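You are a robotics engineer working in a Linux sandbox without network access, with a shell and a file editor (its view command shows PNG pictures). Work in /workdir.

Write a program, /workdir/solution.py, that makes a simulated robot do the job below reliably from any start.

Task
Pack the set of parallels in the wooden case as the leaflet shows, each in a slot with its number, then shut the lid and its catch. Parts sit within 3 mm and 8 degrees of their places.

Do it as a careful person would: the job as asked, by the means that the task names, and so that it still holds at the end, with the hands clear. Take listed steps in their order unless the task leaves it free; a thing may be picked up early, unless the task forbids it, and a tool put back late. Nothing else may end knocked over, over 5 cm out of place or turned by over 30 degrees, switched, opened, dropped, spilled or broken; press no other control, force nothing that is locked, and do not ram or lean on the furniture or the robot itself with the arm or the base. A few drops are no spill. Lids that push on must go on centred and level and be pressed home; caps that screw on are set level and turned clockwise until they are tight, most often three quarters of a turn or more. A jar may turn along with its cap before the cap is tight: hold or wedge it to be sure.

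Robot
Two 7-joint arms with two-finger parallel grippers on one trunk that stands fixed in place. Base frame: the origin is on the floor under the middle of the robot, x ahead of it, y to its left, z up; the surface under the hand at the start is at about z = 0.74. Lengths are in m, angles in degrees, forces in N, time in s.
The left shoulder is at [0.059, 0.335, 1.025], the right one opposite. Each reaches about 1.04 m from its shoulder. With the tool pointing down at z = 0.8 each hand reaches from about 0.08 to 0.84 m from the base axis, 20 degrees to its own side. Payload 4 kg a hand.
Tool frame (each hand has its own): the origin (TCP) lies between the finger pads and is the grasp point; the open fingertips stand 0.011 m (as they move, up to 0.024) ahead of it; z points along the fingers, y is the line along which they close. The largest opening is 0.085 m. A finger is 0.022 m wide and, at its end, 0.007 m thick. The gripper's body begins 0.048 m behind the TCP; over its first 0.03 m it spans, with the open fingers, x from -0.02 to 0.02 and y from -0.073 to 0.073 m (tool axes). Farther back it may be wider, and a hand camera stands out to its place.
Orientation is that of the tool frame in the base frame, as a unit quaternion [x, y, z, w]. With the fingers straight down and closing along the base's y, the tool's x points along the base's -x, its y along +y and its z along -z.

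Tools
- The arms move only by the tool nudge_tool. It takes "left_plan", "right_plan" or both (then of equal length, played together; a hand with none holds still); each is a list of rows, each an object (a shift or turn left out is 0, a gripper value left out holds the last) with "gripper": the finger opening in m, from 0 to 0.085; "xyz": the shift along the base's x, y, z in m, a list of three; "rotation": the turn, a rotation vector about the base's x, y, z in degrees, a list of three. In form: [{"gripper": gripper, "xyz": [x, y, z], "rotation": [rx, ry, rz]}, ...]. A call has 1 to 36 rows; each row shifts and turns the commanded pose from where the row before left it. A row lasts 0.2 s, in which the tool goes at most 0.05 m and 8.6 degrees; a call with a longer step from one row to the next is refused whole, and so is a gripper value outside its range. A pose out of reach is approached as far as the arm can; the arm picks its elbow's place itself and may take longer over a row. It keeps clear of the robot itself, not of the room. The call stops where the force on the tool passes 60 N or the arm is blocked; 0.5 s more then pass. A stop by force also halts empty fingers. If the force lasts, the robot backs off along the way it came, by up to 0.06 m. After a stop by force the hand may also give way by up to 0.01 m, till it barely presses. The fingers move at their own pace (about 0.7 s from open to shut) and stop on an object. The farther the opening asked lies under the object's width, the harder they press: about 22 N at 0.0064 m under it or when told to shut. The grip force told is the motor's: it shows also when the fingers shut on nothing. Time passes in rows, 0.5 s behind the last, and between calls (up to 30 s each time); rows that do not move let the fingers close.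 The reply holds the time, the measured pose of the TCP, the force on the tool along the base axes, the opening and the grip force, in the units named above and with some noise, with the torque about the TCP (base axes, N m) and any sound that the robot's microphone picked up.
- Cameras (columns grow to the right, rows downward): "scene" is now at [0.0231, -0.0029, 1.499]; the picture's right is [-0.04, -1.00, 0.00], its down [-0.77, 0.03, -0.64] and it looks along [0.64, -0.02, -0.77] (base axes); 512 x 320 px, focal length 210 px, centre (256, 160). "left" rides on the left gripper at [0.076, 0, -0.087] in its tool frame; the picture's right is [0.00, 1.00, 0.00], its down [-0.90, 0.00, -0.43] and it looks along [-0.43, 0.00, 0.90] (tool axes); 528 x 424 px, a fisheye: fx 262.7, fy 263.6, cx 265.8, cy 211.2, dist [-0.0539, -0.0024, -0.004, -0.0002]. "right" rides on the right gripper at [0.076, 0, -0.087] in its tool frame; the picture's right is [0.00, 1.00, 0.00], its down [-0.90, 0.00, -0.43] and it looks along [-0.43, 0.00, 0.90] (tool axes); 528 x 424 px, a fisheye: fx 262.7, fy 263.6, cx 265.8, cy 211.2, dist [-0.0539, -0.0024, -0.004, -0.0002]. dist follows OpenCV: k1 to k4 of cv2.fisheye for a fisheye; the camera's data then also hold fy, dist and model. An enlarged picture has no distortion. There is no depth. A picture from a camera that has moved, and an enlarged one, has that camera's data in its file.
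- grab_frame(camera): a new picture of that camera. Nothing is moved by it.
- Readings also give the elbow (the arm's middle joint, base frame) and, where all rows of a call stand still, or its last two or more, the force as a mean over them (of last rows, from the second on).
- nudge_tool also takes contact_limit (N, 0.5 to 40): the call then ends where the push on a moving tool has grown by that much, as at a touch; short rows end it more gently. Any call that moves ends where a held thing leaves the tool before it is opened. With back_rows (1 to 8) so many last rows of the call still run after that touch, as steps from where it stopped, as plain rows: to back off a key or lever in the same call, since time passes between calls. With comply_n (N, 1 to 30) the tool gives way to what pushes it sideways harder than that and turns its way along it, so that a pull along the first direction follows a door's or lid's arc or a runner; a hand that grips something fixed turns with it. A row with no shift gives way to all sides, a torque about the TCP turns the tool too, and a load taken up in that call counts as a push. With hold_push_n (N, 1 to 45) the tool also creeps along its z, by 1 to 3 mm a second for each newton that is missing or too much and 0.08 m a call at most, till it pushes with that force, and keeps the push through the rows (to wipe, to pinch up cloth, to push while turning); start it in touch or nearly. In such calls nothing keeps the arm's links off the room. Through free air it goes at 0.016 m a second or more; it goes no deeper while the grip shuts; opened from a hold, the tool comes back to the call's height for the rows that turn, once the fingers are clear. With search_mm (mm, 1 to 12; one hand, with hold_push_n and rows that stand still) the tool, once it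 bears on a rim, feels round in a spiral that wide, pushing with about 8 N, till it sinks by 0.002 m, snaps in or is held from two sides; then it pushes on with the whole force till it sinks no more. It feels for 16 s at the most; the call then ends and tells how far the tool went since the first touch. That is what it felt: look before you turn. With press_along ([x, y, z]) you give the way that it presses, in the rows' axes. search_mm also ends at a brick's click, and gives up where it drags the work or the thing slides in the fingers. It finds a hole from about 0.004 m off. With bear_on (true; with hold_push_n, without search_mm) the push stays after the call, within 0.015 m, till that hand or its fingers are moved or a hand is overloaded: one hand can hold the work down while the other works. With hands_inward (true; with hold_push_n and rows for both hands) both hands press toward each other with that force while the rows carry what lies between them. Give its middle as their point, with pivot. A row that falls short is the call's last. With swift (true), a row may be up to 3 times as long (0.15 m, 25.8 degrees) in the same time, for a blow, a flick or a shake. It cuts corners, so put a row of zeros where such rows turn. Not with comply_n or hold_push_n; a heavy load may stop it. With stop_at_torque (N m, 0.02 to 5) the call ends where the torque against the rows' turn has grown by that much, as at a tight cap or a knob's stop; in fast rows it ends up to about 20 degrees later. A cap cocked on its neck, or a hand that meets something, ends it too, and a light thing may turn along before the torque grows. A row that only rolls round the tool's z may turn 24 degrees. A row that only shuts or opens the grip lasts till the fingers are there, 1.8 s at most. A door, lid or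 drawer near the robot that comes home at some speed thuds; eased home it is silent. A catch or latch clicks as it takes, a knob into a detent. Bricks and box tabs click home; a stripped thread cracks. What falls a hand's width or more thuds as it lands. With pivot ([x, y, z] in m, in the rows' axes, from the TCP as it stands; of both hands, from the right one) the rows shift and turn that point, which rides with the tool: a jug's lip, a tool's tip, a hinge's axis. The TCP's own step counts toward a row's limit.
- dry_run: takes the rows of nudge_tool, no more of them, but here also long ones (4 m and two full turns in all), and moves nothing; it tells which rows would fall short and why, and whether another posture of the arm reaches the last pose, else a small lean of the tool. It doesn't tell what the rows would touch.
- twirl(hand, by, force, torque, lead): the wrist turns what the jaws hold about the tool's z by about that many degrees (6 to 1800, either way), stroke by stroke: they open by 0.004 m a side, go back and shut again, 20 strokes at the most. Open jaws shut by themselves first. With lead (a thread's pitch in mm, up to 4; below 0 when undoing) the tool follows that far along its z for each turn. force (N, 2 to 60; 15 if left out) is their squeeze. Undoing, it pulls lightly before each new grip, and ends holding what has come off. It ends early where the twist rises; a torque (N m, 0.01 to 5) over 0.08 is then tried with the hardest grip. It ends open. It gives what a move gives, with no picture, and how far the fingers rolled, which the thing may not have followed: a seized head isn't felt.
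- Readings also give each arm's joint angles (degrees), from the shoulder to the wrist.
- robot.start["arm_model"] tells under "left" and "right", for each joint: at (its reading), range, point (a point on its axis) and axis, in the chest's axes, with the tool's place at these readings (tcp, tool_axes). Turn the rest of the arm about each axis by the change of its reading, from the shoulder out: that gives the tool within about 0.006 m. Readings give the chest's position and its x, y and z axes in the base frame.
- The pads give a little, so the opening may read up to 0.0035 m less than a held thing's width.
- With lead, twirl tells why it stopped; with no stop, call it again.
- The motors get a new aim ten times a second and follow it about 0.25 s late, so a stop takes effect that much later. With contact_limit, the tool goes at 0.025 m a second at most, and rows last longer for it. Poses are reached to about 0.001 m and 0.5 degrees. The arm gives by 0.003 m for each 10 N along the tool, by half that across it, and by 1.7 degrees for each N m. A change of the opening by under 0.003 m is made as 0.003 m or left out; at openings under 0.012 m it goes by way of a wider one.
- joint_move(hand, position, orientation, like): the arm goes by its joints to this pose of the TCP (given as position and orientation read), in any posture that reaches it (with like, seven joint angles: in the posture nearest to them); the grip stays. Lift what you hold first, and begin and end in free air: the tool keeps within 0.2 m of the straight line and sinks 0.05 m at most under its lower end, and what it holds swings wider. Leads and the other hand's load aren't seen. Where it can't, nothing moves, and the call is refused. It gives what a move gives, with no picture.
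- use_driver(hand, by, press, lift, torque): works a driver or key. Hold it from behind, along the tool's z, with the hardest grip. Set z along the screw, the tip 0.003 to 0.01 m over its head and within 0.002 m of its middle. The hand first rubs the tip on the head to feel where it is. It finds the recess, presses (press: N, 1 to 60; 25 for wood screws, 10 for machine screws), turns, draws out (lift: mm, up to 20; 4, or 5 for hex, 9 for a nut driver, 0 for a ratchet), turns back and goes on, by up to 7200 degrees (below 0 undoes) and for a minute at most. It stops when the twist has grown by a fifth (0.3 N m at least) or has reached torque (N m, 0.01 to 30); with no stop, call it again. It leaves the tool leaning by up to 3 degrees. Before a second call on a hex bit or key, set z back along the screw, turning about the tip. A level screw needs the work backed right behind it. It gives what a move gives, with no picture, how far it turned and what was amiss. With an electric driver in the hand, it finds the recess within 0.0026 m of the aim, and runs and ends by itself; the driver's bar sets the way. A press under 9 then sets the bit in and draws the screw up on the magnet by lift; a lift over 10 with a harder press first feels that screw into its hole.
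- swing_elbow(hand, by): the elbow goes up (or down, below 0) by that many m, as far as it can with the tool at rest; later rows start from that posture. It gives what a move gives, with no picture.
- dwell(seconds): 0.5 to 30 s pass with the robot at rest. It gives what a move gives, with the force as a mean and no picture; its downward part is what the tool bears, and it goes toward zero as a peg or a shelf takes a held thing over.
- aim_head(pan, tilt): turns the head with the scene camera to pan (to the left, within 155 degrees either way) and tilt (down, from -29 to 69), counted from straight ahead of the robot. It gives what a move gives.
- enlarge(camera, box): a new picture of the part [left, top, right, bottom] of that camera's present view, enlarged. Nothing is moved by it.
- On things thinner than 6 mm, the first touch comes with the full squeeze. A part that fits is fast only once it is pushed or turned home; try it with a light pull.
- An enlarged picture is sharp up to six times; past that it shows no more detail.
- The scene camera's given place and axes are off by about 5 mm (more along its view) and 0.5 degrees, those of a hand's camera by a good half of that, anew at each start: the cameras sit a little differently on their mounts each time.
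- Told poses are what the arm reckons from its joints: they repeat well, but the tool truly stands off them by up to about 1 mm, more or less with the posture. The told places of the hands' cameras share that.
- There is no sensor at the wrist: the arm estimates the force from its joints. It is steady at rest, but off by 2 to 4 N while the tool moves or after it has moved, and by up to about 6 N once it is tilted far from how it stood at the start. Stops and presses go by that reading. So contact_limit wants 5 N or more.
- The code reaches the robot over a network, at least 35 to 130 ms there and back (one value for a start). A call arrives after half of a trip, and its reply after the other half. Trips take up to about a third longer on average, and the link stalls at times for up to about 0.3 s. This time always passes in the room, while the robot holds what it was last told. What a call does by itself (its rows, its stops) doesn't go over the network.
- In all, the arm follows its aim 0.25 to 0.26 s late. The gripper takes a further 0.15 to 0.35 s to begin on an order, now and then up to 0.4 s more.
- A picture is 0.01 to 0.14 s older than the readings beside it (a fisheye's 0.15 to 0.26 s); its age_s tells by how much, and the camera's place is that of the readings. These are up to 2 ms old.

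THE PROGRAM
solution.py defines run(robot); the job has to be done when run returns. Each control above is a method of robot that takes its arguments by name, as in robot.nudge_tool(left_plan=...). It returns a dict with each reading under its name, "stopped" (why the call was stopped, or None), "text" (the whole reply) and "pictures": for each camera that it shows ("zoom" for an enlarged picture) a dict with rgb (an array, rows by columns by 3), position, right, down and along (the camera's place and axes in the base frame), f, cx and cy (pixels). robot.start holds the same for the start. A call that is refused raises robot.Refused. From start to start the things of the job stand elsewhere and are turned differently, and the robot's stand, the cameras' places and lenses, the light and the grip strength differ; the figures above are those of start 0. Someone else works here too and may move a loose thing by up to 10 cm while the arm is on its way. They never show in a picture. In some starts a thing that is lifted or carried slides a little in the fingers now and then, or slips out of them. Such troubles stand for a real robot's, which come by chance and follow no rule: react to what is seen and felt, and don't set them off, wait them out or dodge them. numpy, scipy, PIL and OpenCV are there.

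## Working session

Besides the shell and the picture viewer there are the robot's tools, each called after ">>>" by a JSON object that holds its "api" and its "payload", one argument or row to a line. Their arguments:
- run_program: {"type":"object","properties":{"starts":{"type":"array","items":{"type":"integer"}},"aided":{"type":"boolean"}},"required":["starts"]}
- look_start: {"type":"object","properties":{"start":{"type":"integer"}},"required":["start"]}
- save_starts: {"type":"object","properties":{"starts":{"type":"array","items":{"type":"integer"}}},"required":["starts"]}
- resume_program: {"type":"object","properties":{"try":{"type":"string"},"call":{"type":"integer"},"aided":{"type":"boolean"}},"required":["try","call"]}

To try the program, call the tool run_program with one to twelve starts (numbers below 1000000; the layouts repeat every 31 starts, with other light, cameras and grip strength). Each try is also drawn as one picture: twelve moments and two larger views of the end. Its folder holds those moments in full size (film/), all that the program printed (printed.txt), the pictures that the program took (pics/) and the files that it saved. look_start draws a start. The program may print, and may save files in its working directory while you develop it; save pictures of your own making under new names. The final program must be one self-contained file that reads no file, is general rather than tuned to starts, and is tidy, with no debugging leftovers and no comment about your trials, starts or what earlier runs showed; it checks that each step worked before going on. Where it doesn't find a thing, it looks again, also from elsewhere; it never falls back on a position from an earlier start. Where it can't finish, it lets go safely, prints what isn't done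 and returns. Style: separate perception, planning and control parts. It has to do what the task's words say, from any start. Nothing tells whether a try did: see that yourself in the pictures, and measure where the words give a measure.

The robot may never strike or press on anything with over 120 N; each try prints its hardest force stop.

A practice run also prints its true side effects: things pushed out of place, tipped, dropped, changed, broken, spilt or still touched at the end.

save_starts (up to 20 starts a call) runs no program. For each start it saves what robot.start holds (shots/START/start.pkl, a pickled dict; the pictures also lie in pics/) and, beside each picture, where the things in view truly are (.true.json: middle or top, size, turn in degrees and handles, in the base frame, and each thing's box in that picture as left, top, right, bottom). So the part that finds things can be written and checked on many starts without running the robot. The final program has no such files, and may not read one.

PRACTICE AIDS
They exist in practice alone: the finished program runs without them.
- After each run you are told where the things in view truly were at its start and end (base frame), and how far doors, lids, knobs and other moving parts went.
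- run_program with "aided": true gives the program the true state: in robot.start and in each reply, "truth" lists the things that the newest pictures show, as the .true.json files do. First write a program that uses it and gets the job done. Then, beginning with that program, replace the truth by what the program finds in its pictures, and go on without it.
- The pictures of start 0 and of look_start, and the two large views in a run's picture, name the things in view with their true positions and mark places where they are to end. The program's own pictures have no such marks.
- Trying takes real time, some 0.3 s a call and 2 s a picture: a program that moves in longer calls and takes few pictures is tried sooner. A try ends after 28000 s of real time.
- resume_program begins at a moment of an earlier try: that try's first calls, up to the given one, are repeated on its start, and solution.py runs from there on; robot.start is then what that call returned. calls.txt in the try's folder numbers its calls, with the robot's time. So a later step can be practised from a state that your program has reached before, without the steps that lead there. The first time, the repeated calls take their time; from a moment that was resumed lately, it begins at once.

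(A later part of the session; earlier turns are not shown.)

>>> {"api": "run_program", "payload": {
  "starts": [59,62,67,69,78,80,82,83,84,85,88,89]
}}

```text
start 59: the program ran to its end; ended at 854 s after 398 calls; force stops 0; side effects: none; picture: runs/027_start59/film.png
truly, at the start (base frame, m): wooden case middle [0.577, -0.047, 0.754], turned -8.0 degrees; steel parallel middle [0.486, 0.195, 0.76], turned -90.0 degrees; steel parallel middle [0.518, 0.195, 0.756], turned -90.0 degrees; steel parallel middle [0.55, 0.195, 0.766], turned -90.0 degrees; steel parallel middle [0.582, 0.195, 0.758], turned -90.0 degrees; steel parallel middle [0.614, 0.195, 0.764], turned -90.0 degrees; steel parallel middle [0.646, 0.195, 0.77], turned -90.0 degrees; steel parallel middle [0.678, 0.195, 0.762], turned -90.0 degrees; steel parallel middle [0.71, 0.195, 0.768], turned -90.0 degrees; steel parallel middle [0.486, -0.345, 0.758], turned -90.0 degrees; steel parallel middle [0.518, -0.345, 0.762], turned -90.0 degrees; steel parallel middle [0.55, -0.345, 0.756], turned -90.0 degrees; steel parallel middle [0.582, -0.345, 0.768], turned -90.0 degrees; steel parallel middle [0.614, -0.345, 0.76], turned -90.0 degrees; steel parallel middle [0.646, -0.345, 0.766], turned -90.0 degrees; steel parallel middle [0.678, -0.345, 0.77], turned -90.0 degrees
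truly, at the end (base frame, m): wooden case middle [0.577, -0.047, 0.754], turned -8.0 degrees; steel parallel middle [0.5, -0.068, 0.773], turned 172.0 degrees; steel parallel middle [0.495, -0.111, 0.769], turned 172.0 degrees; steel parallel middle [0.509, -0.002, 0.779], turned 172.0 degrees; steel parallel middle [0.497, -0.089, 0.771], turned 172.0 degrees; steel parallel middle [0.506, -0.024, 0.777], turned 172.0 degrees; steel parallel middle [0.515, 0.041, 0.783], turned 172.0 degrees; steel parallel middle [0.503, -0.046, 0.775], turned 172.0 degrees; steel parallel middle [0.512, 0.02, 0.781], turned 172.0 degrees; steel parallel middle [0.644, -0.109, 0.771], turned -8.0 degrees; steel parallel middle [0.65, -0.066, 0.775], turned -8.0 degrees; steel parallel middle [0.641, -0.131, 0.769], turned -8.0 degrees; steel parallel middle [0.657, 0.0, 0.781], turned -8.0 degrees; steel parallel middle [0.647, -0.088, 0.773], turned -8.0 degrees; steel parallel middle [0.656, -0.022, 0.779], turned -8.0 degrees; steel parallel middle [0.662, 0.022, 0.783], turned -8.0 degrees

start 62: the program ran to its end; ended at 24917 s after 7604 calls; force stops 0; side effects: none; picture: runs/027_start62/film.png
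truly, at the start (base frame, m): wooden case middle [0.636, 0.026, 0.754], turned -177.0 degrees; steel parallel middle [0.536, 0.295, 0.76], turned -90.0 degrees; steel parallel middle [0.568, 0.295, 0.756], turned -90.0 degrees; steel parallel middle [0.6, 0.295, 0.766], turned -90.0 degrees; steel parallel middle [0.632, 0.295, 0.758], turned -90.0 degrees; steel parallel middle [0.664, 0.295, 0.764], turned -90.0 degrees; steel parallel middle [0.696, 0.295, 0.77], turned -90.0 degrees; steel parallel middle [0.728, 0.295, 0.762], turned -90.0 degrees; steel parallel middle [0.76, 0.295, 0.768], turned -90.0 degrees; steel parallel middle [0.536, -0.245, 0.758], turned -90.0 degrees; steel parallel middle [0.568, -0.245, 0.762], turned -90.0 degrees; steel parallel middle [0.6, -0.245, 0.756], turned -90.0 degrees; steel parallel middle [0.632, -0.245, 0.768], turned -90.0 degrees; steel parallel middle [0.664, -0.245, 0.76], turned -90.0 degrees; steel parallel middle [0.696, -0.245, 0.766], turned -90.0 degrees; steel parallel middle [0.728, -0.245, 0.77], turned -90.0 degrees
truly, at the end (base frame, m): wooden case middle [0.636, 0.026, 0.754], turned -177.0 degrees; steel parallel middle [0.71, 0.06, 0.773], turned 3.0 degrees; steel parallel middle [0.568, 0.296, 0.756], turned -90.0 degrees; steel parallel middle [0.565, -0.013, 0.779], turned 3.0 degrees; steel parallel middle [0.561, 0.075, 0.771], turned 3.0 degrees; steel parallel middle [0.712, 0.016, 0.777], turned 3.0 degrees; steel parallel middle [0.567, -0.057, 0.783], turned 3.0 degrees; steel parallel middle [0.711, 0.038, 0.775], turned 3.0 degrees; steel parallel middle [0.566, -0.035, 0.781], turned 3.0 degrees; steel parallel middle [0.536, -0.245, 0.758], turned -90.0 degrees; steel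 parallel middle [0.568, -0.245, 0.762], turned -90.0 degrees; steel parallel middle [0.6, -0.245, 0.756], turned -90.0 degrees; steel parallel middle [0.632, -0.245, 0.768], turned -90.0 degrees; steel parallel middle [0.664, -0.245, 0.76], turned -90.0 degrees; steel parallel middle [0.696, -0.245, 0.766], turned -90.0 degrees; steel parallel middle [0.728, -0.245, 0.77], turned -90.0 degrees
rm was stopped on its way.
Trouble: the 26 mm parallel was not found.
Trouble: the 26 mm parallel could not be packed.
Trouble: the 22 mm parallel was not found.
Trouble: the 22 mm parallel was not found.
Trouble: the 22 mm parallel was not found.
Trouble: the 22 mm parallel could not be packed.
Trouble: the 18 mm parallel was not found.
Trouble: the 18 mm parallel was not found.
Trouble: the 18 mm parallel was not found.
Trouble: the 18 mm parallel could not be packed.
Trouble: the oilstone was not found.
Trouble: the oilstone was not found.
Trouble: the oilstone was not found.
Trouble: the oilstone could not be packed.
Trouble: the 46 mm parallel did not come between the fingers.
Trouble: the 46 mm parallel is not where it was.
Trouble: the 46 mm parallel was not found.
Trouble: the 46 mm parallel was not found.
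Trouble: the right arm was stopped on its way.
Trouble: the 46 mm parallel was not found.
Trouble: the 46 mm parallel could not be packed.
Trouble: the 42 mm parallel was not found.
Trouble: the 42 mm parallel was not found.
Trouble: the 42 mm parallel was not found.
Trouble: the 42 mm parallel could not be packed.
Trouble: the 38 mm parallel was not found.
Trouble: the 38 mm parallel was not found.
Trouble: the 38 mm parallel was not found.
Trouble: the 38 mm parallel could not be packed.
Trouble: the left arm was stopped on its way.
Trouble: the 34 mm parallel was not found.
Trouble: the 34 mm parallel was not found.
Trouble: the 34 mm parallel was not found.
Trouble: the 34 mm parallel could not be packed.
Trouble: the 30 mm parallel was not found.
Trouble: the 30 mm parallel was not found.
Trouble: the 30 mm parallel was not found.
Trouble: the 30 mm parallel could not be packed.
Trouble: the 26 mm parallel was not found.
Trouble: the 26 mm parallel was not found.
Trouble: the 26 mm parallel was not found.
Trouble: the 26 mm parallel could not be packed.
Trouble: the 22 mm parallel was not found.
Trouble: the 22 mm parallel was not found.
Trouble: the 22 mm parallel was not found.
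Trouble: the 22 mm parallel could not be packed.
Trouble: the 18 mm parallel was not found.
Trouble: the 18 mm parallel was not found.
Trouble: the 18 mm parallel was not found.
Trouble: the 18 mm parallel could not be packed.
Stopped: there is an empty place for: oilstone, 46 mm parallel, 42 mm parallel, 38 mm parallel, 34 mm parallel, 30 mm parallel, 26 mm parallel, 22 mm parallel, 18 mm parallel. Not done: packing the parts; shutting the lid; shutting the catch.

start 67: the program ran to its end; ended at 864 s after 400 calls; force stops 0; side effects: none; picture: runs/027_start67/film.png
truly, at the start (base frame, m): wooden case middle [0.692, 0.086, 0.754], turned 178.0 degrees; steel parallel middle [0.536, 0.345, 0.76], turned -90.0 degrees; steel parallel middle [0.568, 0.345, 0.756], turned -90.0 degrees; steel parallel middle [0.6, 0.345, 0.766], turned -90.0 degrees; steel parallel middle [0.632, 0.345, 0.758], turned -90.0 degrees; steel parallel middle [0.664, 0.345, 0.764], turned -90.0 degrees; steel parallel middle [0.696, 0.345, 0.77], turned -90.0 degrees; steel parallel middle [0.728, 0.345, 0.762], turned -90.0 degrees; steel parallel middle [0.76, 0.345, 0.768], turned -90.0 degrees; steel parallel middle [0.536, -0.195, 0.758], turned -90.0 degrees; steel parallel middle [0.568, -0.195, 0.762], turned -90.0 degrees; steel parallel middle [0.6, -0.195, 0.756], turned -90.0 degrees; steel parallel middle [0.632, -0.195, 0.768], turned -90.0 degrees; steel parallel middle [0.664, -0.195, 0.76], turned -90.0 degrees; steel parallel middle [0.696, -0.195, 0.766], turned -90.0 degrees; steel parallel middle [0.728, -0.195, 0.77], turned -90.0 degrees
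truly, at the end (base frame, m): wooden case middle [0.692, 0.086, 0.754], turned 178.0 degrees; steel parallel middle [0.766, 0.114, 0.773], turned 178.0 degrees; steel parallel middle [0.769, 0.158, 0.769], turned 179.0 degrees; steel parallel middle [0.766, 0.048, 0.779], turned 179.0 degrees; steel parallel middle [0.768, 0.136, 0.771], turned 179.0 degrees; steel parallel middle [0.765, 0.07, 0.777], turned 179.0 degrees; steel parallel middle [0.764, 0.004, 0.783], turned 179.0 degrees; steel parallel middle [0.765, 0.092, 0.775], turned 178.0 degrees; steel parallel middle [0.765, 0.026, 0.781], turned 178.0 degrees; steel parallel middle [0.619, 0.096, 0.775], turned 178.0 degrees; steel parallel middle [0.621, 0.162, 0.769], turned 178.0 degrees; steel parallel middle [0.617, 0.03, 0.781], turned -2.0 degrees; steel parallel middle [0.619, 0.118, 0.773], turned 178.0 degrees; steel parallel middle [0.618, 0.052, 0.779], turned -2.0 degrees; steel parallel middle [0.616, 0.008, 0.783], turned 179.0 degrees; steel parallel middle [0.618, 0.074, 0.777], turned 178.0 degrees

start 69: the program ran to its end; ended at 803 s after 398 calls; force stops 0; side effects: none; picture: runs/027_start69/film.png
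truly, at the start (base frame, m): wooden case middle [0.62, 0.006, 0.754], turned -12.0 degrees; steel parallel middle [0.486, 0.295, 0.76], turned -90.0 degrees; steel parallel middle [0.518, 0.295, 0.756], turned -90.0 degrees; steel parallel middle [0.55, 0.295, 0.766], turned -90.0 degrees; steel parallel middle [0.582, 0.295, 0.758], turned -90.0 degrees; steel parallel middle [0.614, 0.295, 0.764], turned -90.0 degrees; steel parallel middle [0.646, 0.295, 0.77], turned -90.0 degrees; steel parallel middle [0.678, 0.295, 0.762], turned -90.0 degrees; steel parallel middle [0.71, 0.295, 0.768], turned -90.0 degrees; steel parallel middle [0.486, -0.245, 0.758], turned -90.0 degrees; steel parallel middle [0.518, -0.245, 0.762], turned -90.0 degrees; steel parallel middle [0.55, -0.245, 0.756], turned -90.0 degrees; steel parallel middle [0.582, -0.245, 0.768], turned -90.0 degrees; steel parallel middle [0.614, -0.245, 0.76], turned -90.0 degrees; steel parallel middle [0.646, -0.245, 0.766], turned -90.0 degrees; steel parallel middle [0.678, -0.245, 0.77], turned -90.0 degrees
truly, at the end (base frame, m): wooden case middle [0.621, 0.006, 0.754], turned -12.0 degrees; steel parallel middle [0.701, 0.026, 0.779], turned -11.0 degrees; steel parallel middle [0.538, -0.031, 0.771], turned 168.0 degrees; steel parallel middle [0.71, 0.069, 0.783], turned -12.0 degrees; steel parallel middle [0.547, 0.013, 0.775], turned -12.0 degrees; steel parallel middle [0.705, 0.048, 0.781], turned -12.0 degrees; steel parallel middle [0.692, -0.017, 0.775], turned 168.0 degrees; steel parallel middle [0.679, -0.081, 0.769], turned 168.0 degrees; steel parallel middle [0.56, 0.077, 0.781], turned 168.0 degrees; steel parallel middle [0.686, -0.038, 0.773], turned 168.0 degrees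; steel parallel middle [0.556, 0.055, 0.779], turned 168.0 degrees; steel parallel middle [0.565, 0.099, 0.783], turned 168.0 degrees; steel parallel middle [0.552, 0.034, 0.777], turned 168.0 degrees; oil phial middle [0.632, 0.059, 0.782], turned 132.0 degrees; deburring stone middle [0.615, -0.02, 0.77], turned -12.0 degrees; light module middle [0.513, -0.5, 0.761], turned -90.0 degrees

start 78: the program ran to its end; ended at 824 s after 413 calls; force stops 0; side effects: none; picture: runs/027_start78/film.png
truly, at the start (base frame, m): wooden case middle [0.629, -0.022, 0.754], turned -25.0 degrees; steel parallel middle [0.486, 0.295, 0.76], turned -90.0 degrees; steel parallel middle [0.518, 0.295, 0.756], turned -90.0 degrees; steel parallel middle [0.55, 0.295, 0.766], turned -90.0 degrees; steel parallel middle [0.582, 0.295, 0.758], turned -90.0 degrees; steel parallel middle [0.614, 0.295, 0.764], turned -90.0 degrees; steel parallel middle [0.646, 0.295, 0.77], turned -90.0 degrees; steel parallel middle [0.678, 0.295, 0.762], turned -90.0 degrees; steel parallel middle [0.71, 0.295, 0.768], turned -90.0 degrees; steel parallel middle [0.486, -0.245, 0.758], turned -90.0 degrees; steel parallel middle [0.518, -0.245, 0.762], turned -90.0 degrees; steel parallel middle [0.55, -0.245, 0.756], turned -90.0 degrees; steel parallel middle [0.582, -0.245, 0.768], turned -90.0 degrees; steel parallel middle [0.614, -0.245, 0.76], turned -90.0 degrees; steel parallel middle [0.646, -0.245, 0.766], turned -90.0 degrees; steel parallel middle [0.678, -0.245, 0.77], turned -90.0 degrees
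truly, at the end (base frame, m): wooden case middle [0.629, -0.022, 0.754], turned -25.0 degrees; steel parallel middle [0.55, -0.018, 0.773], turned -25.0 degrees; steel parallel middle [0.711, -0.021, 0.779], turned -25.0 degrees; steel parallel middle [0.541, -0.038, 0.771], turned 155.0 degrees; steel parallel middle [0.569, 0.022, 0.777], turned 155.0 degrees; steel parallel middle [0.729, 0.019, 0.783], turned -25.0 degrees; steel parallel middle [0.559, 0.002, 0.775], turned -25.0 degrees; steel parallel middle [0.72, 0.0, 0.781], turned -25.0 degrees; steel parallel middle [0.692, -0.06, 0.775], turned 155.0 degrees; steel parallel middle [0.665, -0.121, 0.769], turned 155.0 degrees; steel parallel middle [0.587, 0.062, 0.781], turned 155.0 degrees; steel parallel middle [0.684, -0.081, 0.773], turned 155.0 degrees; steel parallel middle [0.578, 0.042, 0.779], turned 155.0 degrees; steel parallel middle [0.596, 0.082, 0.783], turned 155.0 degrees; steel parallel middle [0.703, -0.041, 0.777], turned 155.0 degrees; oil phial middle [0.653, 0.028, 0.782], turned 39.0 degrees
Trouble: the 46 mm parallel does not sit right in its place.

start 80: the program ran to its end; ended at 845 s after 400 calls; force stops 0; side effects: none; picture: runs/027_start80/film.png
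truly, at the start (base frame, m): wooden case middle [0.638, -0.013, 0.754], turned 179.0 degrees; steel parallel middle [0.486, 0.245, 0.76], turned -90.0 degrees; steel parallel middle [0.518, 0.245, 0.756], turned -90.0 degrees; steel parallel middle [0.55, 0.245, 0.766], turned -90.0 degrees; steel parallel middle [0.582, 0.245, 0.758], turned -90.0 degrees; steel parallel middle [0.614, 0.245, 0.764], turned -90.0 degrees; steel parallel middle [0.646, 0.245, 0.77], turned -90.0 degrees; steel parallel middle [0.678, 0.245, 0.762], turned -90.0 degrees; steel parallel middle [0.71, 0.245, 0.768], turned -90.0 degrees; steel parallel middle [0.486, -0.295, 0.758], turned -90.0 degrees; steel parallel middle [0.518, -0.295, 0.762], turned -90.0 degrees; steel parallel middle [0.55, -0.295, 0.756], turned -90.0 degrees; steel parallel middle [0.582, -0.295, 0.768], turned -90.0 degrees; steel parallel middle [0.614, -0.295, 0.76], turned -90.0 degrees; steel parallel middle [0.646, -0.295, 0.766], turned -90.0 degrees; steel parallel middle [0.678, -0.295, 0.77], turned -90.0 degrees
truly, at the end (base frame, m): wooden case middle [0.638, -0.013, 0.754], turned 179.0 degrees; steel parallel middle [0.714, 0.017, 0.773], turned -1.0 degrees; steel parallel middle [0.714, 0.06, 0.769], turned -1.0 degrees; steel parallel middle [0.565, -0.047, 0.779], turned -1.0 degrees; steel parallel middle [0.714, 0.039, 0.771], turned -1.0 degrees; steel parallel middle [0.565, -0.026, 0.777], turned -1.0 degrees; steel parallel middle [0.564, -0.091, 0.783], turned -1.0 degrees; steel parallel middle [0.565, -0.003, 0.775], turned -1.0 degrees; steel parallel middle [0.564, -0.07, 0.781], turned -1.0 degrees; oil phial middle [0.638, -0.068, 0.782], turned -126.0 degrees;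 deburring stone middle [0.639, 0.013, 0.77], turned -1.0 degrees; light module middle [0.513, -0.55, 0.761], turned -90.0 degrees; light module middle [0.513, -0.64, 0.761], turned -90.0 degrees; light module middle [0.608, -0.55, 0.761], turned -90.0 degrees; guide bar middle [0.603, 0.559, 0.746], turned 0.0 degrees; light module middle [0.608, -0.64, 0.761], turned -90.0 degrees

start 82: the program ran to its end; ended at 1471 s after 597 calls; force stops 0; side effects: para is still touched; picture: runs/027_start82/film.png
truly, at the start (base frame, m): wooden case middle [0.68, 0.027, 0.754], turned 178.0 degrees; steel parallel middle [0.486, 0.245, 0.76], turned -90.0 degrees; steel parallel middle [0.518, 0.245, 0.756], turned -90.0 degrees; steel parallel middle [0.55, 0.245, 0.766], turned -90.0 degrees; steel parallel middle [0.582, 0.245, 0.758], turned -90.0 degrees; steel parallel middle [0.614, 0.245, 0.764], turned -90.0 degrees; steel parallel middle [0.646, 0.245, 0.77], turned -90.0 degrees; steel parallel middle [0.678, 0.245, 0.762], turned -90.0 degrees; steel parallel middle [0.71, 0.245, 0.768], turned -90.0 degrees; steel parallel middle [0.486, -0.295, 0.758], turned -90.0 degrees; steel parallel middle [0.518, -0.295, 0.762], turned -90.0 degrees; steel parallel middle [0.55, -0.295, 0.756], turned -90.0 degrees; steel parallel middle [0.582, -0.295, 0.768], turned -90.0 degrees; steel parallel middle [0.614, -0.295, 0.76], turned -90.0 degrees; steel parallel middle [0.646, -0.295, 0.766], turned -90.0 degrees; steel parallel middle [0.678, -0.295, 0.77], turned -90.0 degrees
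truly, at the end (base frame, m): wooden case middle [0.808, -0.056, 0.754], turned -164.0 degrees; steel parallel middle [0.701, 0.359, 0.753], turned 90.0 degrees; steel parallel middle [0.518, 0.245, 0.756], turned -90.0 degrees; steel parallel middle [0.5, 0.04, 0.759], turned -90.0 degrees; steel parallel middle [0.402, -0.479, 1.043], turned -180.0 degrees; steel parallel middle [0.62, 0.36, 0.757], turned 90.0 degrees; steel parallel middle [0.539, 0.36, 0.763], turned 0.0 degrees; steel parallel middle [0.66, 0.359, 0.755], turned 90.0 degrees; steel parallel middle [0.539, 0.16, 0.761], turned 0.0 degrees; steel parallel middle [0.486, -0.295, 0.758], turned -90.0 degrees; steel parallel middle [0.518, -0.295, 0.762], turned -90.0 degrees; steel parallel middle [0.55, -0.295, 0.756], turned -90.0 degrees; steel parallel middle [0.582, -0.295, 0.768], turned -90.0 degrees; steel parallel middle [0.614, -0.295, 0.76], turned -90.0 degrees; steel parallel middle [0.646, -0.295, 0.766], turned -90.0 degrees; steel parallel middle [0.678, -0.296, 0.77], turned -90.0 degrees
is no place to put the 22 mm parallel down.
Trouble: there is no place to put the 22 mm parallel down.
Trouble: the 18 mm parallel could not be packed.
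Trouble: there is no place to put the 22 mm parallel down.
Trouble: there is no place to put the 22 mm parallel down.
Trouble: there is no place to put the 22 mm parallel down.
Trouble: the oilstone could not be packed.
Trouble: there is no place to put the 22 mm parallel down.
Trouble: there is no place to put the 22 mm parallel down.
Trouble: there is no place to put the 22 mm parallel down.
Trouble: the 46 mm parallel could not be packed.
Trouble: there is no place to put the 22 mm parallel down.
Trouble: there is no place to put the 22 mm parallel down.
Trouble: there is no place to put the 22 mm parallel down.
Trouble: the 42 mm parallel could not be packed.
Trouble: there is no place to put the 22 mm parallel down.
Trouble: there is no place to put the 22 mm parallel down.
Trouble: there is no place to put the 22 mm parallel down.
Trouble: the 38 mm parallel could not be packed.
Trouble: there is no place to put the 22 mm parallel down.
Trouble: there is no place to put the 22 mm parallel down.
Trouble: there is no place to put the 22 mm parallel down.
Trouble: the 34 mm parallel could not be packed.
Trouble: there is no place to put the 22 mm parallel down.
Trouble: there is no place to put the 22 mm parallel down.
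Trouble: there is no place to put the 22 mm parallel down.
Trouble: the 30 mm parallel could not be packed.
Trouble: there is no place to put the 22 mm parallel down.
Trouble: there is no place to put the 22 mm parallel down.
Trouble: there is no place to put the 22 mm parallel down.
Trouble: the 26 mm parallel could not be packed.
Trouble: there is no place to put the 22 mm parallel down.
Trouble: there is no place to put the 22 mm parallel down.
Trouble: there is no place to put the 22 mm parallel down.
Trouble: the 22 mm parallel could not be packed.
Trouble: there is no place to put the 22 mm parallel down.
Trouble: there is no place to put the 22 mm parallel down.
Trouble: there is no place to put the 22 mm parallel down.
Trouble: the 18 mm parallel could not be packed.
Stopped: there is an empty place for: oilstone, 46 mm parallel, 42 mm parallel, 38 mm parallel, 34 mm parallel, 30 mm parallel, 26 mm parallel, 22 mm parallel, 18 mm parallel. Not done: packing the parts; shutting the lid; shutting the catch.
The hands are not at rest: there is no place to put the 22 mm parallel down.

start 83: the program ran to its end; ended at 847 s after 412 calls; force stops 0; side effects: none; picture: runs/027_start83/film.png
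truly, at the start (base frame, m): wooden case middle [0.578, 0.048, 0.754], turned 175.0 degrees; steel parallel middle [0.486, 0.295, 0.76], turned -90.0 degrees; steel parallel middle [0.518, 0.295, 0.756], turned -90.0 degrees; steel parallel middle [0.55, 0.295, 0.766], turned -90.0 degrees; steel parallel middle [0.582, 0.295, 0.758], turned -90.0 degrees; steel parallel middle [0.614, 0.295, 0.764], turned -90.0 degrees; steel parallel middle [0.646, 0.295, 0.77], turned -90.0 degrees; steel parallel middle [0.678, 0.295, 0.762], turned -90.0 degrees; steel parallel middle [0.71, 0.295, 0.768], turned -90.0 degrees; steel parallel middle [0.486, -0.245, 0.758], turned -90.0 degrees; steel parallel middle [0.518, -0.245, 0.762], turned -90.0 degrees; steel parallel middle [0.55, -0.245, 0.756], turned -90.0 degrees; steel parallel middle [0.582, -0.245, 0.768], turned -90.0 degrees; steel parallel middle [0.614, -0.245, 0.76], turned -90.0 degrees; steel parallel middle [0.646, -0.245, 0.766], turned -90.0 degrees; steel parallel middle [0.678, -0.245, 0.77], turned -90.0 degrees
truly, at the end (base frame, m): wooden case middle [0.578, 0.048, 0.754], turned 175.0 degrees; steel parallel middle [0.655, 0.072, 0.773], turned -5.0 degrees; steel parallel middle [0.659, 0.116, 0.769], turned -5.0 degrees; steel parallel middle [0.649, 0.006, 0.779], turned -5.0 degrees; steel parallel middle [0.657, 0.094, 0.771], turned -5.0 degrees; steel parallel middle [0.651, 0.028, 0.777], turned -5.0 degrees; steel parallel middle [0.498, -0.025, 0.783], turned -5.0 degrees; steel parallel middle [0.653, 0.05, 0.775], turned -5.0 degrees; steel parallel middle [0.5, -0.003, 0.781], turned -5.0 degrees; steel parallel middle [0.505, 0.063, 0.775], turned 175.0 degrees; steel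 parallel middle [0.647, -0.015, 0.781], turned -5.0 degrees; oil phial middle [0.573, -0.007, 0.782], turned 113.0 degrees; deburring stone middle [0.58, 0.074, 0.77], turned -5.0 degrees; light module middle [0.513, -0.5, 0.761], turned -90.0 degrees; light module middle [0.513, -0.59, 0.761], turned -90.0 degrees; light module middle [0.608, -0.5, 0.761], turned -90.0 degrees

start 84: the program ran to its end; ended at 942 s after 453 calls; force stops 0; side effects: none; picture: runs/027_start84/film.png
truly, at the start (base frame, m): wooden case middle [0.694, -0.005, 0.754], turned 87.0 degrees; steel parallel middle [0.486, 0.295, 0.76], turned -90.0 degrees; steel parallel middle [0.518, 0.295, 0.756], turned -90.0 degrees; steel parallel middle [0.55, 0.295, 0.766], turned -90.0 degrees; steel parallel middle [0.582, 0.295, 0.758], turned -90.0 degrees; steel parallel middle [0.614, 0.295, 0.764], turned -90.0 degrees; steel parallel middle [0.646, 0.295, 0.77], turned -90.0 degrees; steel parallel middle [0.678, 0.295, 0.762], turned -90.0 degrees; steel parallel middle [0.71, 0.295, 0.768], turned -90.0 degrees; steel parallel middle [0.486, -0.245, 0.758], turned -90.0 degrees; steel parallel middle [0.518, -0.245, 0.762], turned -90.0 degrees; steel parallel middle [0.55, -0.245, 0.756], turned -90.0 degrees; steel parallel middle [0.582, -0.245, 0.768], turned -90.0 degrees; steel parallel middle [0.614, -0.245, 0.76], turned -90.0 degrees; steel parallel middle [0.646, -0.245, 0.766], turned -90.0 degrees; steel parallel middle [0.678, -0.245, 0.77], turned -90.0 degrees
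truly, at the end (base frame, m): wooden case middle [0.6, -0.004, 0.754], turned 87.0 degrees; steel parallel middle [0.634, 0.068, 0.773], turned -93.0 degrees; steel parallel middle [0.671, -0.081, 0.769], turned 87.0 degrees; steel parallel middle [0.561, -0.077, 0.779], turned -93.0 degrees; steel parallel middle [0.656, 0.067, 0.771], turned -93.0 degrees; steel parallel middle [0.59, 0.07, 0.777], turned -93.0 degrees; steel parallel middle [0.517, -0.074, 0.783], turned -93.0 degrees; steel parallel middle [0.612, 0.069, 0.775], turned -93.0 degrees; steel parallel middle [0.539, -0.076, 0.781], turned -93.0 degrees; steel parallel middle [0.605, -0.077, 0.775], turned -93.0 degrees; steel parallel middle [0.678, 0.067, 0.769], turned -93.0 degrees; steel parallel middle [0.546, 0.074, 0.781], turned -93.0 degrees; steel parallel middle [0.627, -0.079, 0.773], turned -93.0 degrees; steel parallel middle [0.568, 0.073, 0.779], turned -93.0 degrees; steel parallel middle [0.524, 0.075, 0.783], turned -93.0 degrees; steel parallel middle [0.583, -0.076, 0.777], turned -93.0 degrees
Trouble: the 18 mm parallel slipped out of the fingers.
Trouble: the 18 mm parallel slipped out of the fingers.

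start 85: the program ran to its end; ended at 836 s after 416 calls; force stops 0; side effects: none; picture: runs/027_start85/film.png
truly, at the start (base frame, m): wooden case middle [0.602, -0.006, 0.754], turned 27.0 degrees; steel parallel middle [0.486, 0.295, 0.76], turned -90.0 degrees; steel parallel middle [0.518, 0.295, 0.756], turned -90.0 degrees; steel parallel middle [0.55, 0.295, 0.766], turned -90.0 degrees; steel parallel middle [0.582, 0.295, 0.758], turned -90.0 degrees; steel parallel middle [0.614, 0.295, 0.764], turned -90.0 degrees; steel parallel middle [0.646, 0.295, 0.77], turned -90.0 degrees; steel parallel middle [0.678, 0.295, 0.762], turned -90.0 degrees; steel parallel middle [0.71, 0.295, 0.768], turned -90.0 degrees; steel parallel middle [0.486, -0.245, 0.758], turned -90.0 degrees; steel parallel middle [0.518, -0.245, 0.762], turned -90.0 degrees; steel parallel middle [0.55, -0.245, 0.756], turned -90.0 degrees; steel parallel middle [0.582, -0.245, 0.768], turned -90.0 degrees; steel parallel middle [0.614, -0.245, 0.76], turned -90.0 degrees; steel parallel middle [0.646, -0.245, 0.766], turned -90.0 degrees; steel parallel middle [0.678, -0.245, 0.77], turned -90.0 degrees
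truly, at the end (base frame, m): wooden case middle [0.602, -0.006, 0.754], turned 27.0 degrees; steel parallel middle [0.55, -0.066, 0.773], turned 27.0 degrees; steel parallel middle [0.57, -0.105, 0.769], turned 27.0 degrees; steel parallel middle [0.652, 0.06, 0.779], turned 27.0 degrees; steel parallel middle [0.5, 0.032, 0.783], turned -153.0 degrees; steel parallel middle [0.672, 0.021, 0.775], turned -153.0 degrees; steel parallel middle [0.642, 0.079, 0.781], turned 27.0 degrees; steel parallel middle [0.692, -0.019, 0.771], turned -153.0 degrees; steel parallel middle [0.54, -0.046, 0.775], turned -153.0 degrees; steel parallel middle [0.702, -0.038, 0.769], turned -153.0 degrees; steel parallel middle [0.51, 0.013, 0.781], turned -153.0 degrees; steel parallel middle [0.682, 0.001, 0.773], turned -153.0 degrees; steel parallel middle [0.52, -0.007, 0.779], turned -153.0 degrees; steel parallel middle [0.633, 0.099, 0.783], turned -153.0 degrees; steel parallel middle [0.53, -0.027, 0.777], turned -153.0 degrees; oil phial middle [0.578, 0.042, 0.782], turned -55.0 degrees
Trouble: the 46 mm parallel does not sit right in its place.

start 88: the program ran to its end; ended at 795 s after 401 calls; force stops 0; side effects: none; picture: runs/027_start88/film.png
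truly, at the start (base frame, m): wooden case middle [0.495, -0.036, 0.754], turned 89.0 degrees; steel parallel middle [0.386, 0.195, 0.76], turned -90.0 degrees; steel parallel middle [0.418, 0.195, 0.756], turned -90.0 degrees; steel parallel middle [0.45, 0.195, 0.766], turned -90.0 degrees; steel parallel middle [0.482, 0.195, 0.758], turned -90.0 degrees; steel parallel middle [0.514, 0.195, 0.764], turned -90.0 degrees; steel parallel middle [0.546, 0.195, 0.77], turned -90.0 degrees; steel parallel middle [0.578, 0.195, 0.762], turned -90.0 degrees; steel parallel middle [0.61, 0.195, 0.768], turned -90.0 degrees; steel parallel middle [0.386, -0.345, 0.758], turned -90.0 degrees; steel parallel middle [0.418, -0.345, 0.762], turned -90.0 degrees; steel parallel middle [0.45, -0.345, 0.756], turned -90.0 degrees; steel parallel middle [0.482, -0.345, 0.768], turned -90.0 degrees; steel parallel middle [0.514, -0.345, 0.76], turned -90.0 degrees; steel parallel middle [0.546, -0.345, 0.766], turned -90.0 degrees; steel parallel middle [0.578, -0.345, 0.77], turned -90.0 degrees
truly, at the end (base frame, m): wooden case middle [0.495, -0.036, 0.754], turned 89.0 degrees; steel parallel middle [0.524, -0.111, 0.773], turned 89.0 degrees; steel parallel middle [0.568, -0.112, 0.769], turned 89.0 degrees; steel parallel middle [0.546, -0.112, 0.771], turned -91.0 degrees; steel parallel middle [0.48, -0.111, 0.777], turned -91.0 degrees; steel parallel middle [0.414, -0.109, 0.783], turned -91.0 degrees; steel parallel middle [0.502, -0.111, 0.775], turned -91.0 degrees; steel parallel middle [0.436, -0.11, 0.781], turned -91.0 degrees; steel parallel middle [0.505, 0.039, 0.775], turned 89.0 degrees; steel parallel middle [0.57, 0.037, 0.769], turned 89.0 degrees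; steel parallel middle [0.439, 0.04, 0.781], turned 89.0 degrees; steel parallel middle [0.527, 0.038, 0.773], turned 89.0 degrees; steel parallel middle [0.461, 0.039, 0.779], turned 89.0 degrees; steel parallel middle [0.417, 0.04, 0.783], turned 89.0 degrees; steel parallel middle [0.483, 0.039, 0.777], turned 89.0 degrees; deburring stone middle [0.521, -0.037, 0.77], turned 89.0 degrees

start 89: the program ran to its end; ended at 861 s after 399 calls; force stops 0; side effects: none; picture: runs/027_start89/film.png
truly, at the start (base frame, m): wooden case middle [0.653, 0.096, 0.754], turned 160.0 degrees; steel parallel middle [0.486, 0.345, 0.76], turned -90.0 degrees; steel parallel middle [0.518, 0.345, 0.756], turned -90.0 degrees; steel parallel middle [0.55, 0.345, 0.766], turned -90.0 degrees; steel parallel middle [0.582, 0.345, 0.758], turned -90.0 degrees; steel parallel middle [0.614, 0.345, 0.764], turned -90.0 degrees; steel parallel middle [0.646, 0.345, 0.77], turned -90.0 degrees; steel parallel middle [0.678, 0.345, 0.762], turned -90.0 degrees; steel parallel middle [0.71, 0.345, 0.768], turned -90.0 degrees; steel parallel middle [0.486, -0.195, 0.758], turned -90.0 degrees; steel parallel middle [0.518, -0.195, 0.762], turned -90.0 degrees; steel parallel middle [0.55, -0.195, 0.756], turned -90.0 degrees; steel parallel middle [0.582, -0.195, 0.768], turned -90.0 degrees; steel parallel middle [0.614, -0.195, 0.76], turned -90.0 degrees; steel parallel middle [0.646, -0.195, 0.766], turned -90.0 degrees; steel parallel middle [0.678, -0.195, 0.77], turned -90.0 degrees
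truly, at the end (base frame, m): wooden case middle [0.653, 0.096, 0.754], turned 160.0 degrees; steel parallel middle [0.734, 0.099, 0.773], turned 160.0 degrees; steel parallel middle [0.749, 0.14, 0.769], turned 160.0 degrees; steel parallel middle [0.711, 0.037, 0.779], turned 160.0 degrees; steel parallel middle [0.603, 0.171, 0.771], turned 160.0 degrees; steel parallel middle [0.719, 0.058, 0.777], turned 160.0 degrees; steel parallel middle [0.696, -0.004, 0.783], turned 160.0 degrees; steel parallel middle [0.726, 0.078, 0.775], turned 160.0 degrees; steel parallel middle [0.704, 0.016, 0.781], turned 160.0 degrees; steel parallel middle [0.741, 0.12, 0.771], turned -20.0 degrees; steel parallel middle [0.587, 0.129, 0.775], turned 160.0 degrees; steel parallel middle [0.61, 0.191, 0.769], turned -20.0 degrees; steel parallel middle [0.565, 0.067, 0.781], turned 160.0 degrees; steel parallel middle [0.595, 0.15, 0.773], turned 160.0 degrees; steel parallel middle [0.572, 0.088, 0.779], turned -20.0 degrees; oil phial middle [0.634, 0.045, 0.782], turned 81.0 degrees
Trouble: the right arm was stopped on its way.
```

```bash
cd /workdir; grep -v "stage\| held\|  guess" runs/027_start62/log.txt | head -70 | cut -c1-260
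```

```text
  18.0 v003 LAY [ 0.4555 -0.396 ] [1.0405 0.537 ] [array([0.6483, 0.2988, 0.755 ])] [(array([0.799 , 0.1515, 0.74  ]), array([0.8275, 0.5355, 0.74  ]))] [0.636  0.0254 0.768 ] -177.00000000000003
  24.2 v004 LAY [ 0.454  -0.3945] [1.0405 0.5355] [array([0.6483, 0.2988, 0.755 ])] [(array([0.799 , 0.1515, 0.74  ]), array([0.8275, 0.534 , 0.74  ]))] [0.636  0.0254 0.768 ] -177.00000000000003
  28.0 v005 LAY [ 0.4555 -0.396 ] [1.0405 0.5355] [array([0.6483, 0.2988, 0.755 ])] [(array([0.799 , 0.1515, 0.74  ]), array([0.8275, 0.534 , 0.74  ]))] [0.636  0.0254 0.768 ] -177.00000000000003
  36.6 v006 LAY [ 0.4555 -0.396 ] [1.0405 0.5355] [array([0.6483, 0.2988, 0.755 ])] [(array([0.799 , 0.1515, 0.74  ]), array([0.8275, 0.534 , 0.74  ]))] [0.636  0.0254 0.768 ] -177.00000000000003
  40.7 v007 LAY [ 0.4555 -0.396 ] [1.0405 0.5355] [array([0.6483, 0.2988, 0.755 ])] [(array([0.799 , 0.1515, 0.74  ]), array([0.8275, 0.534 , 0.74  ]))] [0.636  0.0254 0.768 ] -177.00000000000003
  48.3 v008 LAY [ 0.4555 -0.396 ] [1.0405 0.537 ] [array([0.6483, 0.2988, 0.755 ])] [(array([0.799 , 0.1515, 0.74  ]), array([0.8275, 0.5355, 0.74  ]))] [0.636  0.0254 0.768 ] -177.00000000000003
  52.8 v009 LAY [ 0.4555 -0.396 ] [1.0405 0.537 ] [array([0.6483, 0.2988, 0.755 ])] [(array([0.799 , 0.1515, 0.74  ]), array([0.8275, 0.5355, 0.74  ]))] [0.636  0.0254 0.768 ] -177.00000000000003
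  60.2 v010 LAY [ 0.4555 -0.396 ] [1.0405 0.537 ] [array([0.6483, 0.2988, 0.755 ])] [(array([0.799 , 0.1515, 0.74  ]), array([0.8275, 0.5355, 0.74  ]))] [0.636  0.0254 0.768 ] -177.00000000000003
  65.1 v011 LAY [ 0.4555 -0.396 ] [1.0405 0.537 ] [array([0.6483, 0.2988, 0.755 ])] [(array([0.799 , 0.1515, 0.74  ]), array([0.8275, 0.5355, 0.74  ]))] [0.636  0.0254 0.768 ] -177.00000000000003
  80.1 v013 CAL left [ 2.2042 -0.6951 -1.7895] [-0.0241  0.1326  0.0516] [0.6363 0.0238 0.768 ] -177.06957221823995
  97.4 v015 CAL right [ 2.1472  2.0083 -6.505 ] [0.0821 0.2621 0.1969] [0.6367 0.0234 0.768 ] -177.21443145853974
 106.8 v016 RACK [('30', [728.0, 296.0]), ('34', [664.0, 295.0]), ('38', [600.0, 295.0]), ('42', [760.0, 296.0]), ('46', [696.0, 296.0]), ('26', [536.0, 295.0]), ('22', [632.0, 295.0]), ('18', [568.0, 295.0])]
 106.8 v016 SPOTS oilstone [([0.864, -0.169], 972), ([0.874, -0.17], 812), ([0.56, 0.392], 128), ([0.891, -0.167], 112), ([0.566, 0.39], 106), ([0.864, -0.17], 1096), ([0.567, 0.394], 54), ([0.868, -0.167], 821), ([0.865, -0.17], 1058)]
 129.0 v020 FOUND oilstone near [ 0.8644 -0.1702] 4 moved []
 147.2 v021 SPOTS oilstone [([0.566, 0.388], 106)]
 160.4 v025 FOUND oilstone near [0.5662 0.3881] 4 moved []
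 173.7 v026 SPOTS oilstone [([0.866, -0.175], 1125)]
 180.7 v027 SPOTS oilstone [([0.567, 0.394], 86)]
 184.1 v028 SPOTS oilstone []
 190.0 v029 SPOTS oilstone [([0.87, -0.174], 832)]
 192.6 v030 SPOTS oilstone [([0.867, -0.176], 1107)]
 197.9 v031 SPOTS oilstone []
 200.5 v032 SPOTS oilstone []
 209.3 v033   elbow right 0.0391159138872641
 222.7 v036 FOUND oilstone near [ 0.5766 -0.0244] 4 moved []
 249.9 v040 FOUND oilstone near [ 0.7011 -0.0184] 4 moved []
 278.6 v042   elbow left 0.03504176789340474
 283.3 v044 FOUND oilstone near [0.6967 0.0712] 4 moved []
 313.3 v048 FOUND oilstone near [0.5723 0.0652] 4 moved []
 313.3 v048 TROUBLE the oilstone was not found
 313.3 v048 SPOTS oil bottle [([0.576, 0.378], 155), ([0.569, 0.377], 423), ([0.564, 0.381], 110), ([0.854, -0.177], 1226), ([0.563, 0.386], 389), ([0.562, 0.389], 189), ([0.566, 0.388], 191), ([0.566, 0.391], 389), ([0.862, -0.166], 1107), ([0.564, 0.387], 41
 341.8 v052 FOUND oil bottle near [ 0.8512 -0.1743] 4 moved []
 359.2 v053 SPOTS oil bottle [([0.567, 0.385], 194)]
 372.3 v057 FOUND oil bottle near [0.5674 0.3848] 4 moved []
 388.2 v058 TAKE oil bottle left [0.9, 0.1, -0.0, -0.0, 0.0, 0.2] 0.4 cost 0.19 grip [0.0, 0.0, 12.0]
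 392.2 v058   pinch 0.0127 [-0.7 -0.8  0.3]
 399.3 v059   case [0.7, -0.0, 0.0, 0.0, 0.0, 0.1]
 402.4 v060   case [0.1, -0.1, -0.1, 0.0, 0.0, 0.0]
 409.5 v060   seat [0.8, -0.0, -0.7, -0.4, -0.3, -0.1] [-2.1  0.   9.7]
 415.9 v061   case [-0.1, -0.2, -0.0, 0.0, 0.0, -0.1]
 415.9 v061   seated [0.52 0.4 ]
 415.9 v061 SPOTS oilstone []
 419.0 v062 SPOTS oilstone [([0.894, -0.171], 92)]
 437.4 v066 FOUND oilstone near [ 0.8941 -0.1708] 4 moved []
 454.4 v067 SPOTS oilstone [([0.865, -0.174], 1134)]
 461.4 v068 SPOTS oilstone []
 463.9 v069 SPOTS oilstone []
 470.0 v070 SPOTS oilstone [([0.871, -0.174], 866)]
 472.6 v071 SPOTS oilstone [([0.866, -0.175], 1058)]
 477.8 v072 SPOTS oilstone []
 480.4 v073 SPOTS oilstone []
 489.2 v074   elbow right 0.03740307364754436
 500.1 v077 FOUND oilstone near [ 0.5761 -0.0243] 4 moved []
 530.0 v081 FOUND oilstone near [ 0.7005 -0.018 ] 4 moved []
 561.3 v085 FOUND oilstone near [0.696  0.0716] 4 moved []
 591.0 v089 FOUND oilstone near [0.5716 0.0653] 4 moved []
 591.0 v089 TROUBLE the oilstone was not found
 591.0 v089 SPOTS oilstone []
 605.3 v090 SPOTS oilstone [([0.894, -0.17], 92)]
 622.8 v094 FOUND oilstone near [ 0.8935 -0.1705] 4 moved []
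 639.5 v095 SPOTS oilstone [([0.866, -0.175], 1094)]
 646.5 v096 SPOTS oilstone []
 649.1 v097 SPOTS oilstone []
 655.2 v098 SPOTS oilstone [([0.871, -0.174], 893)]
 657.8 v099 SPOTS oilstone [([0.869, -0.175], 1087)]
 663.1 v100 SPOTS oilstone []
 665.9 v101 SPOTS oilstone []
 683.7 v105 FOUND oilstone near [ 0.5761 -0.0243] 4 moved []
 712.7 v109 FOUND oilstone near [ 0.7005 -0.018 ] 4 moved []
 744.8 v113 FOUND oilstone near [0.696  0.0716] 4 moved []
```

```bash
cd /workdir; grep -v "stage\| held\|  guess" runs/027_start82/log.txt | head -90 | cut -c1-260; grep -B3 -A3 "!!.*stopped" runs/027_start89/log.txt | cut -c1-260
```

```text
  17.7 v003 LAY [ 0.406  -0.4545] [0.9955 0.4965] [array([ 0.6034, -0.2916,  0.755 ]), array([0.6004, 0.2473, 0.755 ])] [(array([0.7855, 0.147 , 0.74  ]), array([0.8155, 0.495 , 0.74  ]))] [0.6819 0.024  0.768 ] 178.0
  32.2 v005 CAL left [-0.2039  0.6189 -1.2521] [ 0.0497  0.0169 -0.1758] [0.6807 0.0246 0.768 ] 178.1560583145721
  48.9 v007 CAL right [0.3136 2.2205 5.0622] [-0.0321  0.3473  0.1341] [0.6806 0.0246 0.768 ] 177.94940909504604
  65.5 v009 RACK [('34', [710.0, -295.0]), ('30', [519.0, -295.0]), ('38', [646.0, -295.0]), ('26', [614.0, -295.0]), ('18', [551.0, -295.0]), ('46', [678.0, -295.0]), ('42', [582.0, -295.0]), ('22', [487.0, -295.0]), ('30', [678.0, 246.0]), ('38', [551.0, 246
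  65.5 v009 SPOTS oilstone [([0.546, 0.369], 162), ([0.598, -0.145], 1181), ([0.548, 0.387], 180), ([0.542, 0.36], 97), ([0.607, -0.14], 742), ([0.535, 0.41], 189), ([0.535, 0.37], 140)]
  82.4 v012 FOUND oilstone near [ 0.5984 -0.1445] 3 moved []
  82.4 v012 SPOTS oil bottle [([0.548, 0.369], 225), ([0.547, 0.386], 169), ([0.536, 0.358], 140), ([0.534, 0.405], 160), ([0.536, 0.371], 169)]
 101.0 v016 FOUND oil bottle near [0.5475 0.3692] 4 moved []
 110.5 v017 TAKE oil bottle left [-0.3, -0.0, 0.0, -0.0, 0.0, -0.0] 0.44 cost 0.19 grip [-4.2, 0.0, 13.5]
 114.1 v017   pinch 0.0127 [-1.6 -3.5  1.3]
 122.0 v018   case [-0.4, -0.2, 0.1, 0.0, 0.0, 0.2]
 124.9 v019   case [0.2, 0.5, -0.0, 0.0, 0.0, 0.0]
 131.9 v019   seat [0.3, 0.4, -1.1, 0.4, -0.1, -0.1] [-2.8  0.4  8.7]
 138.3 v020   case [-0.2, -1.0, -0.1, 0.0, 0.0, -0.1]
 138.3 v020   seated [0.5  0.42]
 149.1 v021 TAKE oilstone right [0.6, 0.9, 0.0, 0.0, 0.0, 0.4] 0.52 cost 4.6 grip [-29.5, 0.0, 13.3]
 152.6 v021   pinch 0.016 [-1.6 -2.8  5.8]
 158.7 v021 !! right None ['heard: thud'] False [-40.8  62.9 -45.5 104.5 -16.4  35.  115.6]
 158.7 v021   elbow right 0.06885240788661617
 173.3 v021   elbow right 0.03582903584358732
 173.3 v022 TAKE oilstone right [0.3, -0.1, 0.1, -0.0, 0.0, 0.0] 0.49 cost 1.74 grip [4.2, 0.0, 15.0]
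 178.5 v022   pinch 0.016 [-0.6 -2.4 -0.2]
 187.0 v023   case None
 198.2 v024 CASE AGAIN None
 200.6 v025 CASE AGAIN None
 203.6 v026 CASE AGAIN None
 203.6 v026 TROUBLE the case was not found again
 232.3 v027 TAKE oilstone left [-1.5, -0.2, 0.2, 0.0, 0.0, 0.2] 0.52 cost 1.46 grip [0.0, 0.0, 13.4]
 236.0 v027   pinch 0.016 [ 0.7 -3.   0.4]
 243.9 v027 TROUBLE the oilstone slipped out of the fingers
 260.5 v028   elbow right 0.033234573422785685
 269.9 v031 FOUND oilstone near [ 0.4682 -0.0724] 4 moved []
 296.9 v035 FOUND oilstone near [ 0.484  -0.1161] 4 moved []
 307.3 v036 TAKE oilstone right [0.7, -0.1, 0.1, 0.0, 0.0, -0.0] 0.56 cost 2.02 grip [-8.2, 0.0, 15.7]
 310.8 v036   pinch 0.016 [-2.3 -2.2  1.9]
 318.3 v037   case None
 329.6 v038 CASE AGAIN None
 332.1 v039 CASE AGAIN None
 335.0 v040 CASE AGAIN None
 335.0 v040 TROUBLE the case was not found again
 358.4 v041 TAKE oilstone right [1.9, 0.7, 0.1, 0.0, 0.0, 0.0] 0.49 cost 1.74 grip [4.2, 0.0, 15.0]
 362.1 v041   pinch 0.016 [-1.1 -2.3  1.5]
 370.7 v042   case None
 382.2 v043 CASE AGAIN None
 384.8 v044 CASE AGAIN None
 387.6 v045 CASE AGAIN None
 387.6 v045 TROUBLE the case was not found again
 387.6 v045 TROUBLE the oilstone could not be packed
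 416.5 v046 TAKE oilstone left [-0.7, -0.2, 0.1, 0.0, 0.0, 0.0] 0.54 cost 1.46 grip [0.0, 0.0, 13.4]
 420.2 v046   pinch 0.016 [ 1.  -1.5  0.6]
 430.8 v047   case None
 440.1 v048 CASE AGAIN None
 442.8 v048 !! right None [] OUT OF REACH [ 35.   59.9  27.5   2.2 -26.1  98.  -33.5]
 442.8 v048 TROUBLE the right arm was stopped on its way
 456.8 v049 TAKE oilstone left [-0.5, 0.5, 0.1, 0.0, 0.0, 0.2] 0.53 cost 0.84 grip [0.0, 0.0, 13.4]
 460.5 v049   pinch 0.016 [ 0.4 -1.7  0.7]
 466.4 v050   case None
 470.1 v050 TROUBLE the oilstone slipped out of the fingers
 491.3 v054 FOUND oilstone near [0.5936 0.1967] 4 moved []
 499.8 v055 TAKE oilstone left [0.7, -0.4, 0.1, -0.0, 0.0, 0.2] 0.57 cost 0.98 grip [0.0, 0.0, 13.4]
 503.7 v055   pinch 0.016 [ 1.5 -1.   0.4]
 507.7 v056   case None
 517.2 v057 CASE AGAIN None
 519.9 v057 !! right None [] OUT OF REACH [ 35.   60.   26.5   2.3 -25.4  97.7 -33.7]
 519.9 v057 TROUBLE the right arm was stopped on its way
 534.1 v058 TAKE oilstone left [-0.3, 0.3, 0.1, 0.0, 0.0, 0.3] 0.53 cost 0.84 grip [0.0, 0.0, 13.4]
 537.8 v058   pinch 0.016 [-0.6 -1.   2.1]
 544.0 v059   case None
 553.4 v060 CASE AGAIN None
 556.0 v060 !! right None [] OUT OF REACH [ 35.   60.1  24.6   2.2 -23.2  97.7 -33.5]
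 556.0 v060 TROUBLE the right arm was stopped on its way
 556.0 v060 TROUBLE the oilstone could not be packed
 570.3 v061 TAKE oilstone left [-0.3, -0.1, 0.1, 0.0, 0.0, 0.3] 0.54 cost 0.84 grip [0.0, 0.0, 13.4]
 574.3 v061   pinch 0.016 [-0.5 -1.9  0. ]
 580.5 v062   case None
 589.7 v063 CASE AGAIN None
 592.7 v063 !! right None [] OUT OF REACH [ 35.1  60.1  33.7   2.1 -32.5  97.9 -33.6]
 592.7 v063 TROUBLE the right arm was stopped on its way
 606.9 v064 TAKE oilstone left [-0.4, 0.2, 0.0, 0.0, -0.0, 0.2] 0.54 cost 0.84 grip [0.0, 0.0, 13.4]
 610.8 v064   pinch 0.016 [-1.4 -0.1  2. ]
 617.1 v065   case None
 626.5 v066 CASE AGAIN None
 629.2 v066 !! right None [] OUT OF REACH [ 35.4  60.   39.4   2.5 -37.7  97.8 -33.7]
 629.2 v066 TROUBLE the right arm was stopped on its way
 643.7 v067 TAKE oilstone left [0.4, 0.4, 0.0, 0.0, 0.0, 0.3] 0.54 cost 0.84 grip [0.0, 0.0, 13.4]
 647.5 v067   pinch 0.016 [-0.7 -1.8  1.2]
 653.8 v068   case None
 663.1 v069 CASE AGAIN None
 666.2 v069 !! right None [] OUT OF REACH [ 35.5  60.1  39.5   2.1 -37.6  98.  -33.8]
 666.2 v069 TROUBLE the right arm was stopped on its way
```

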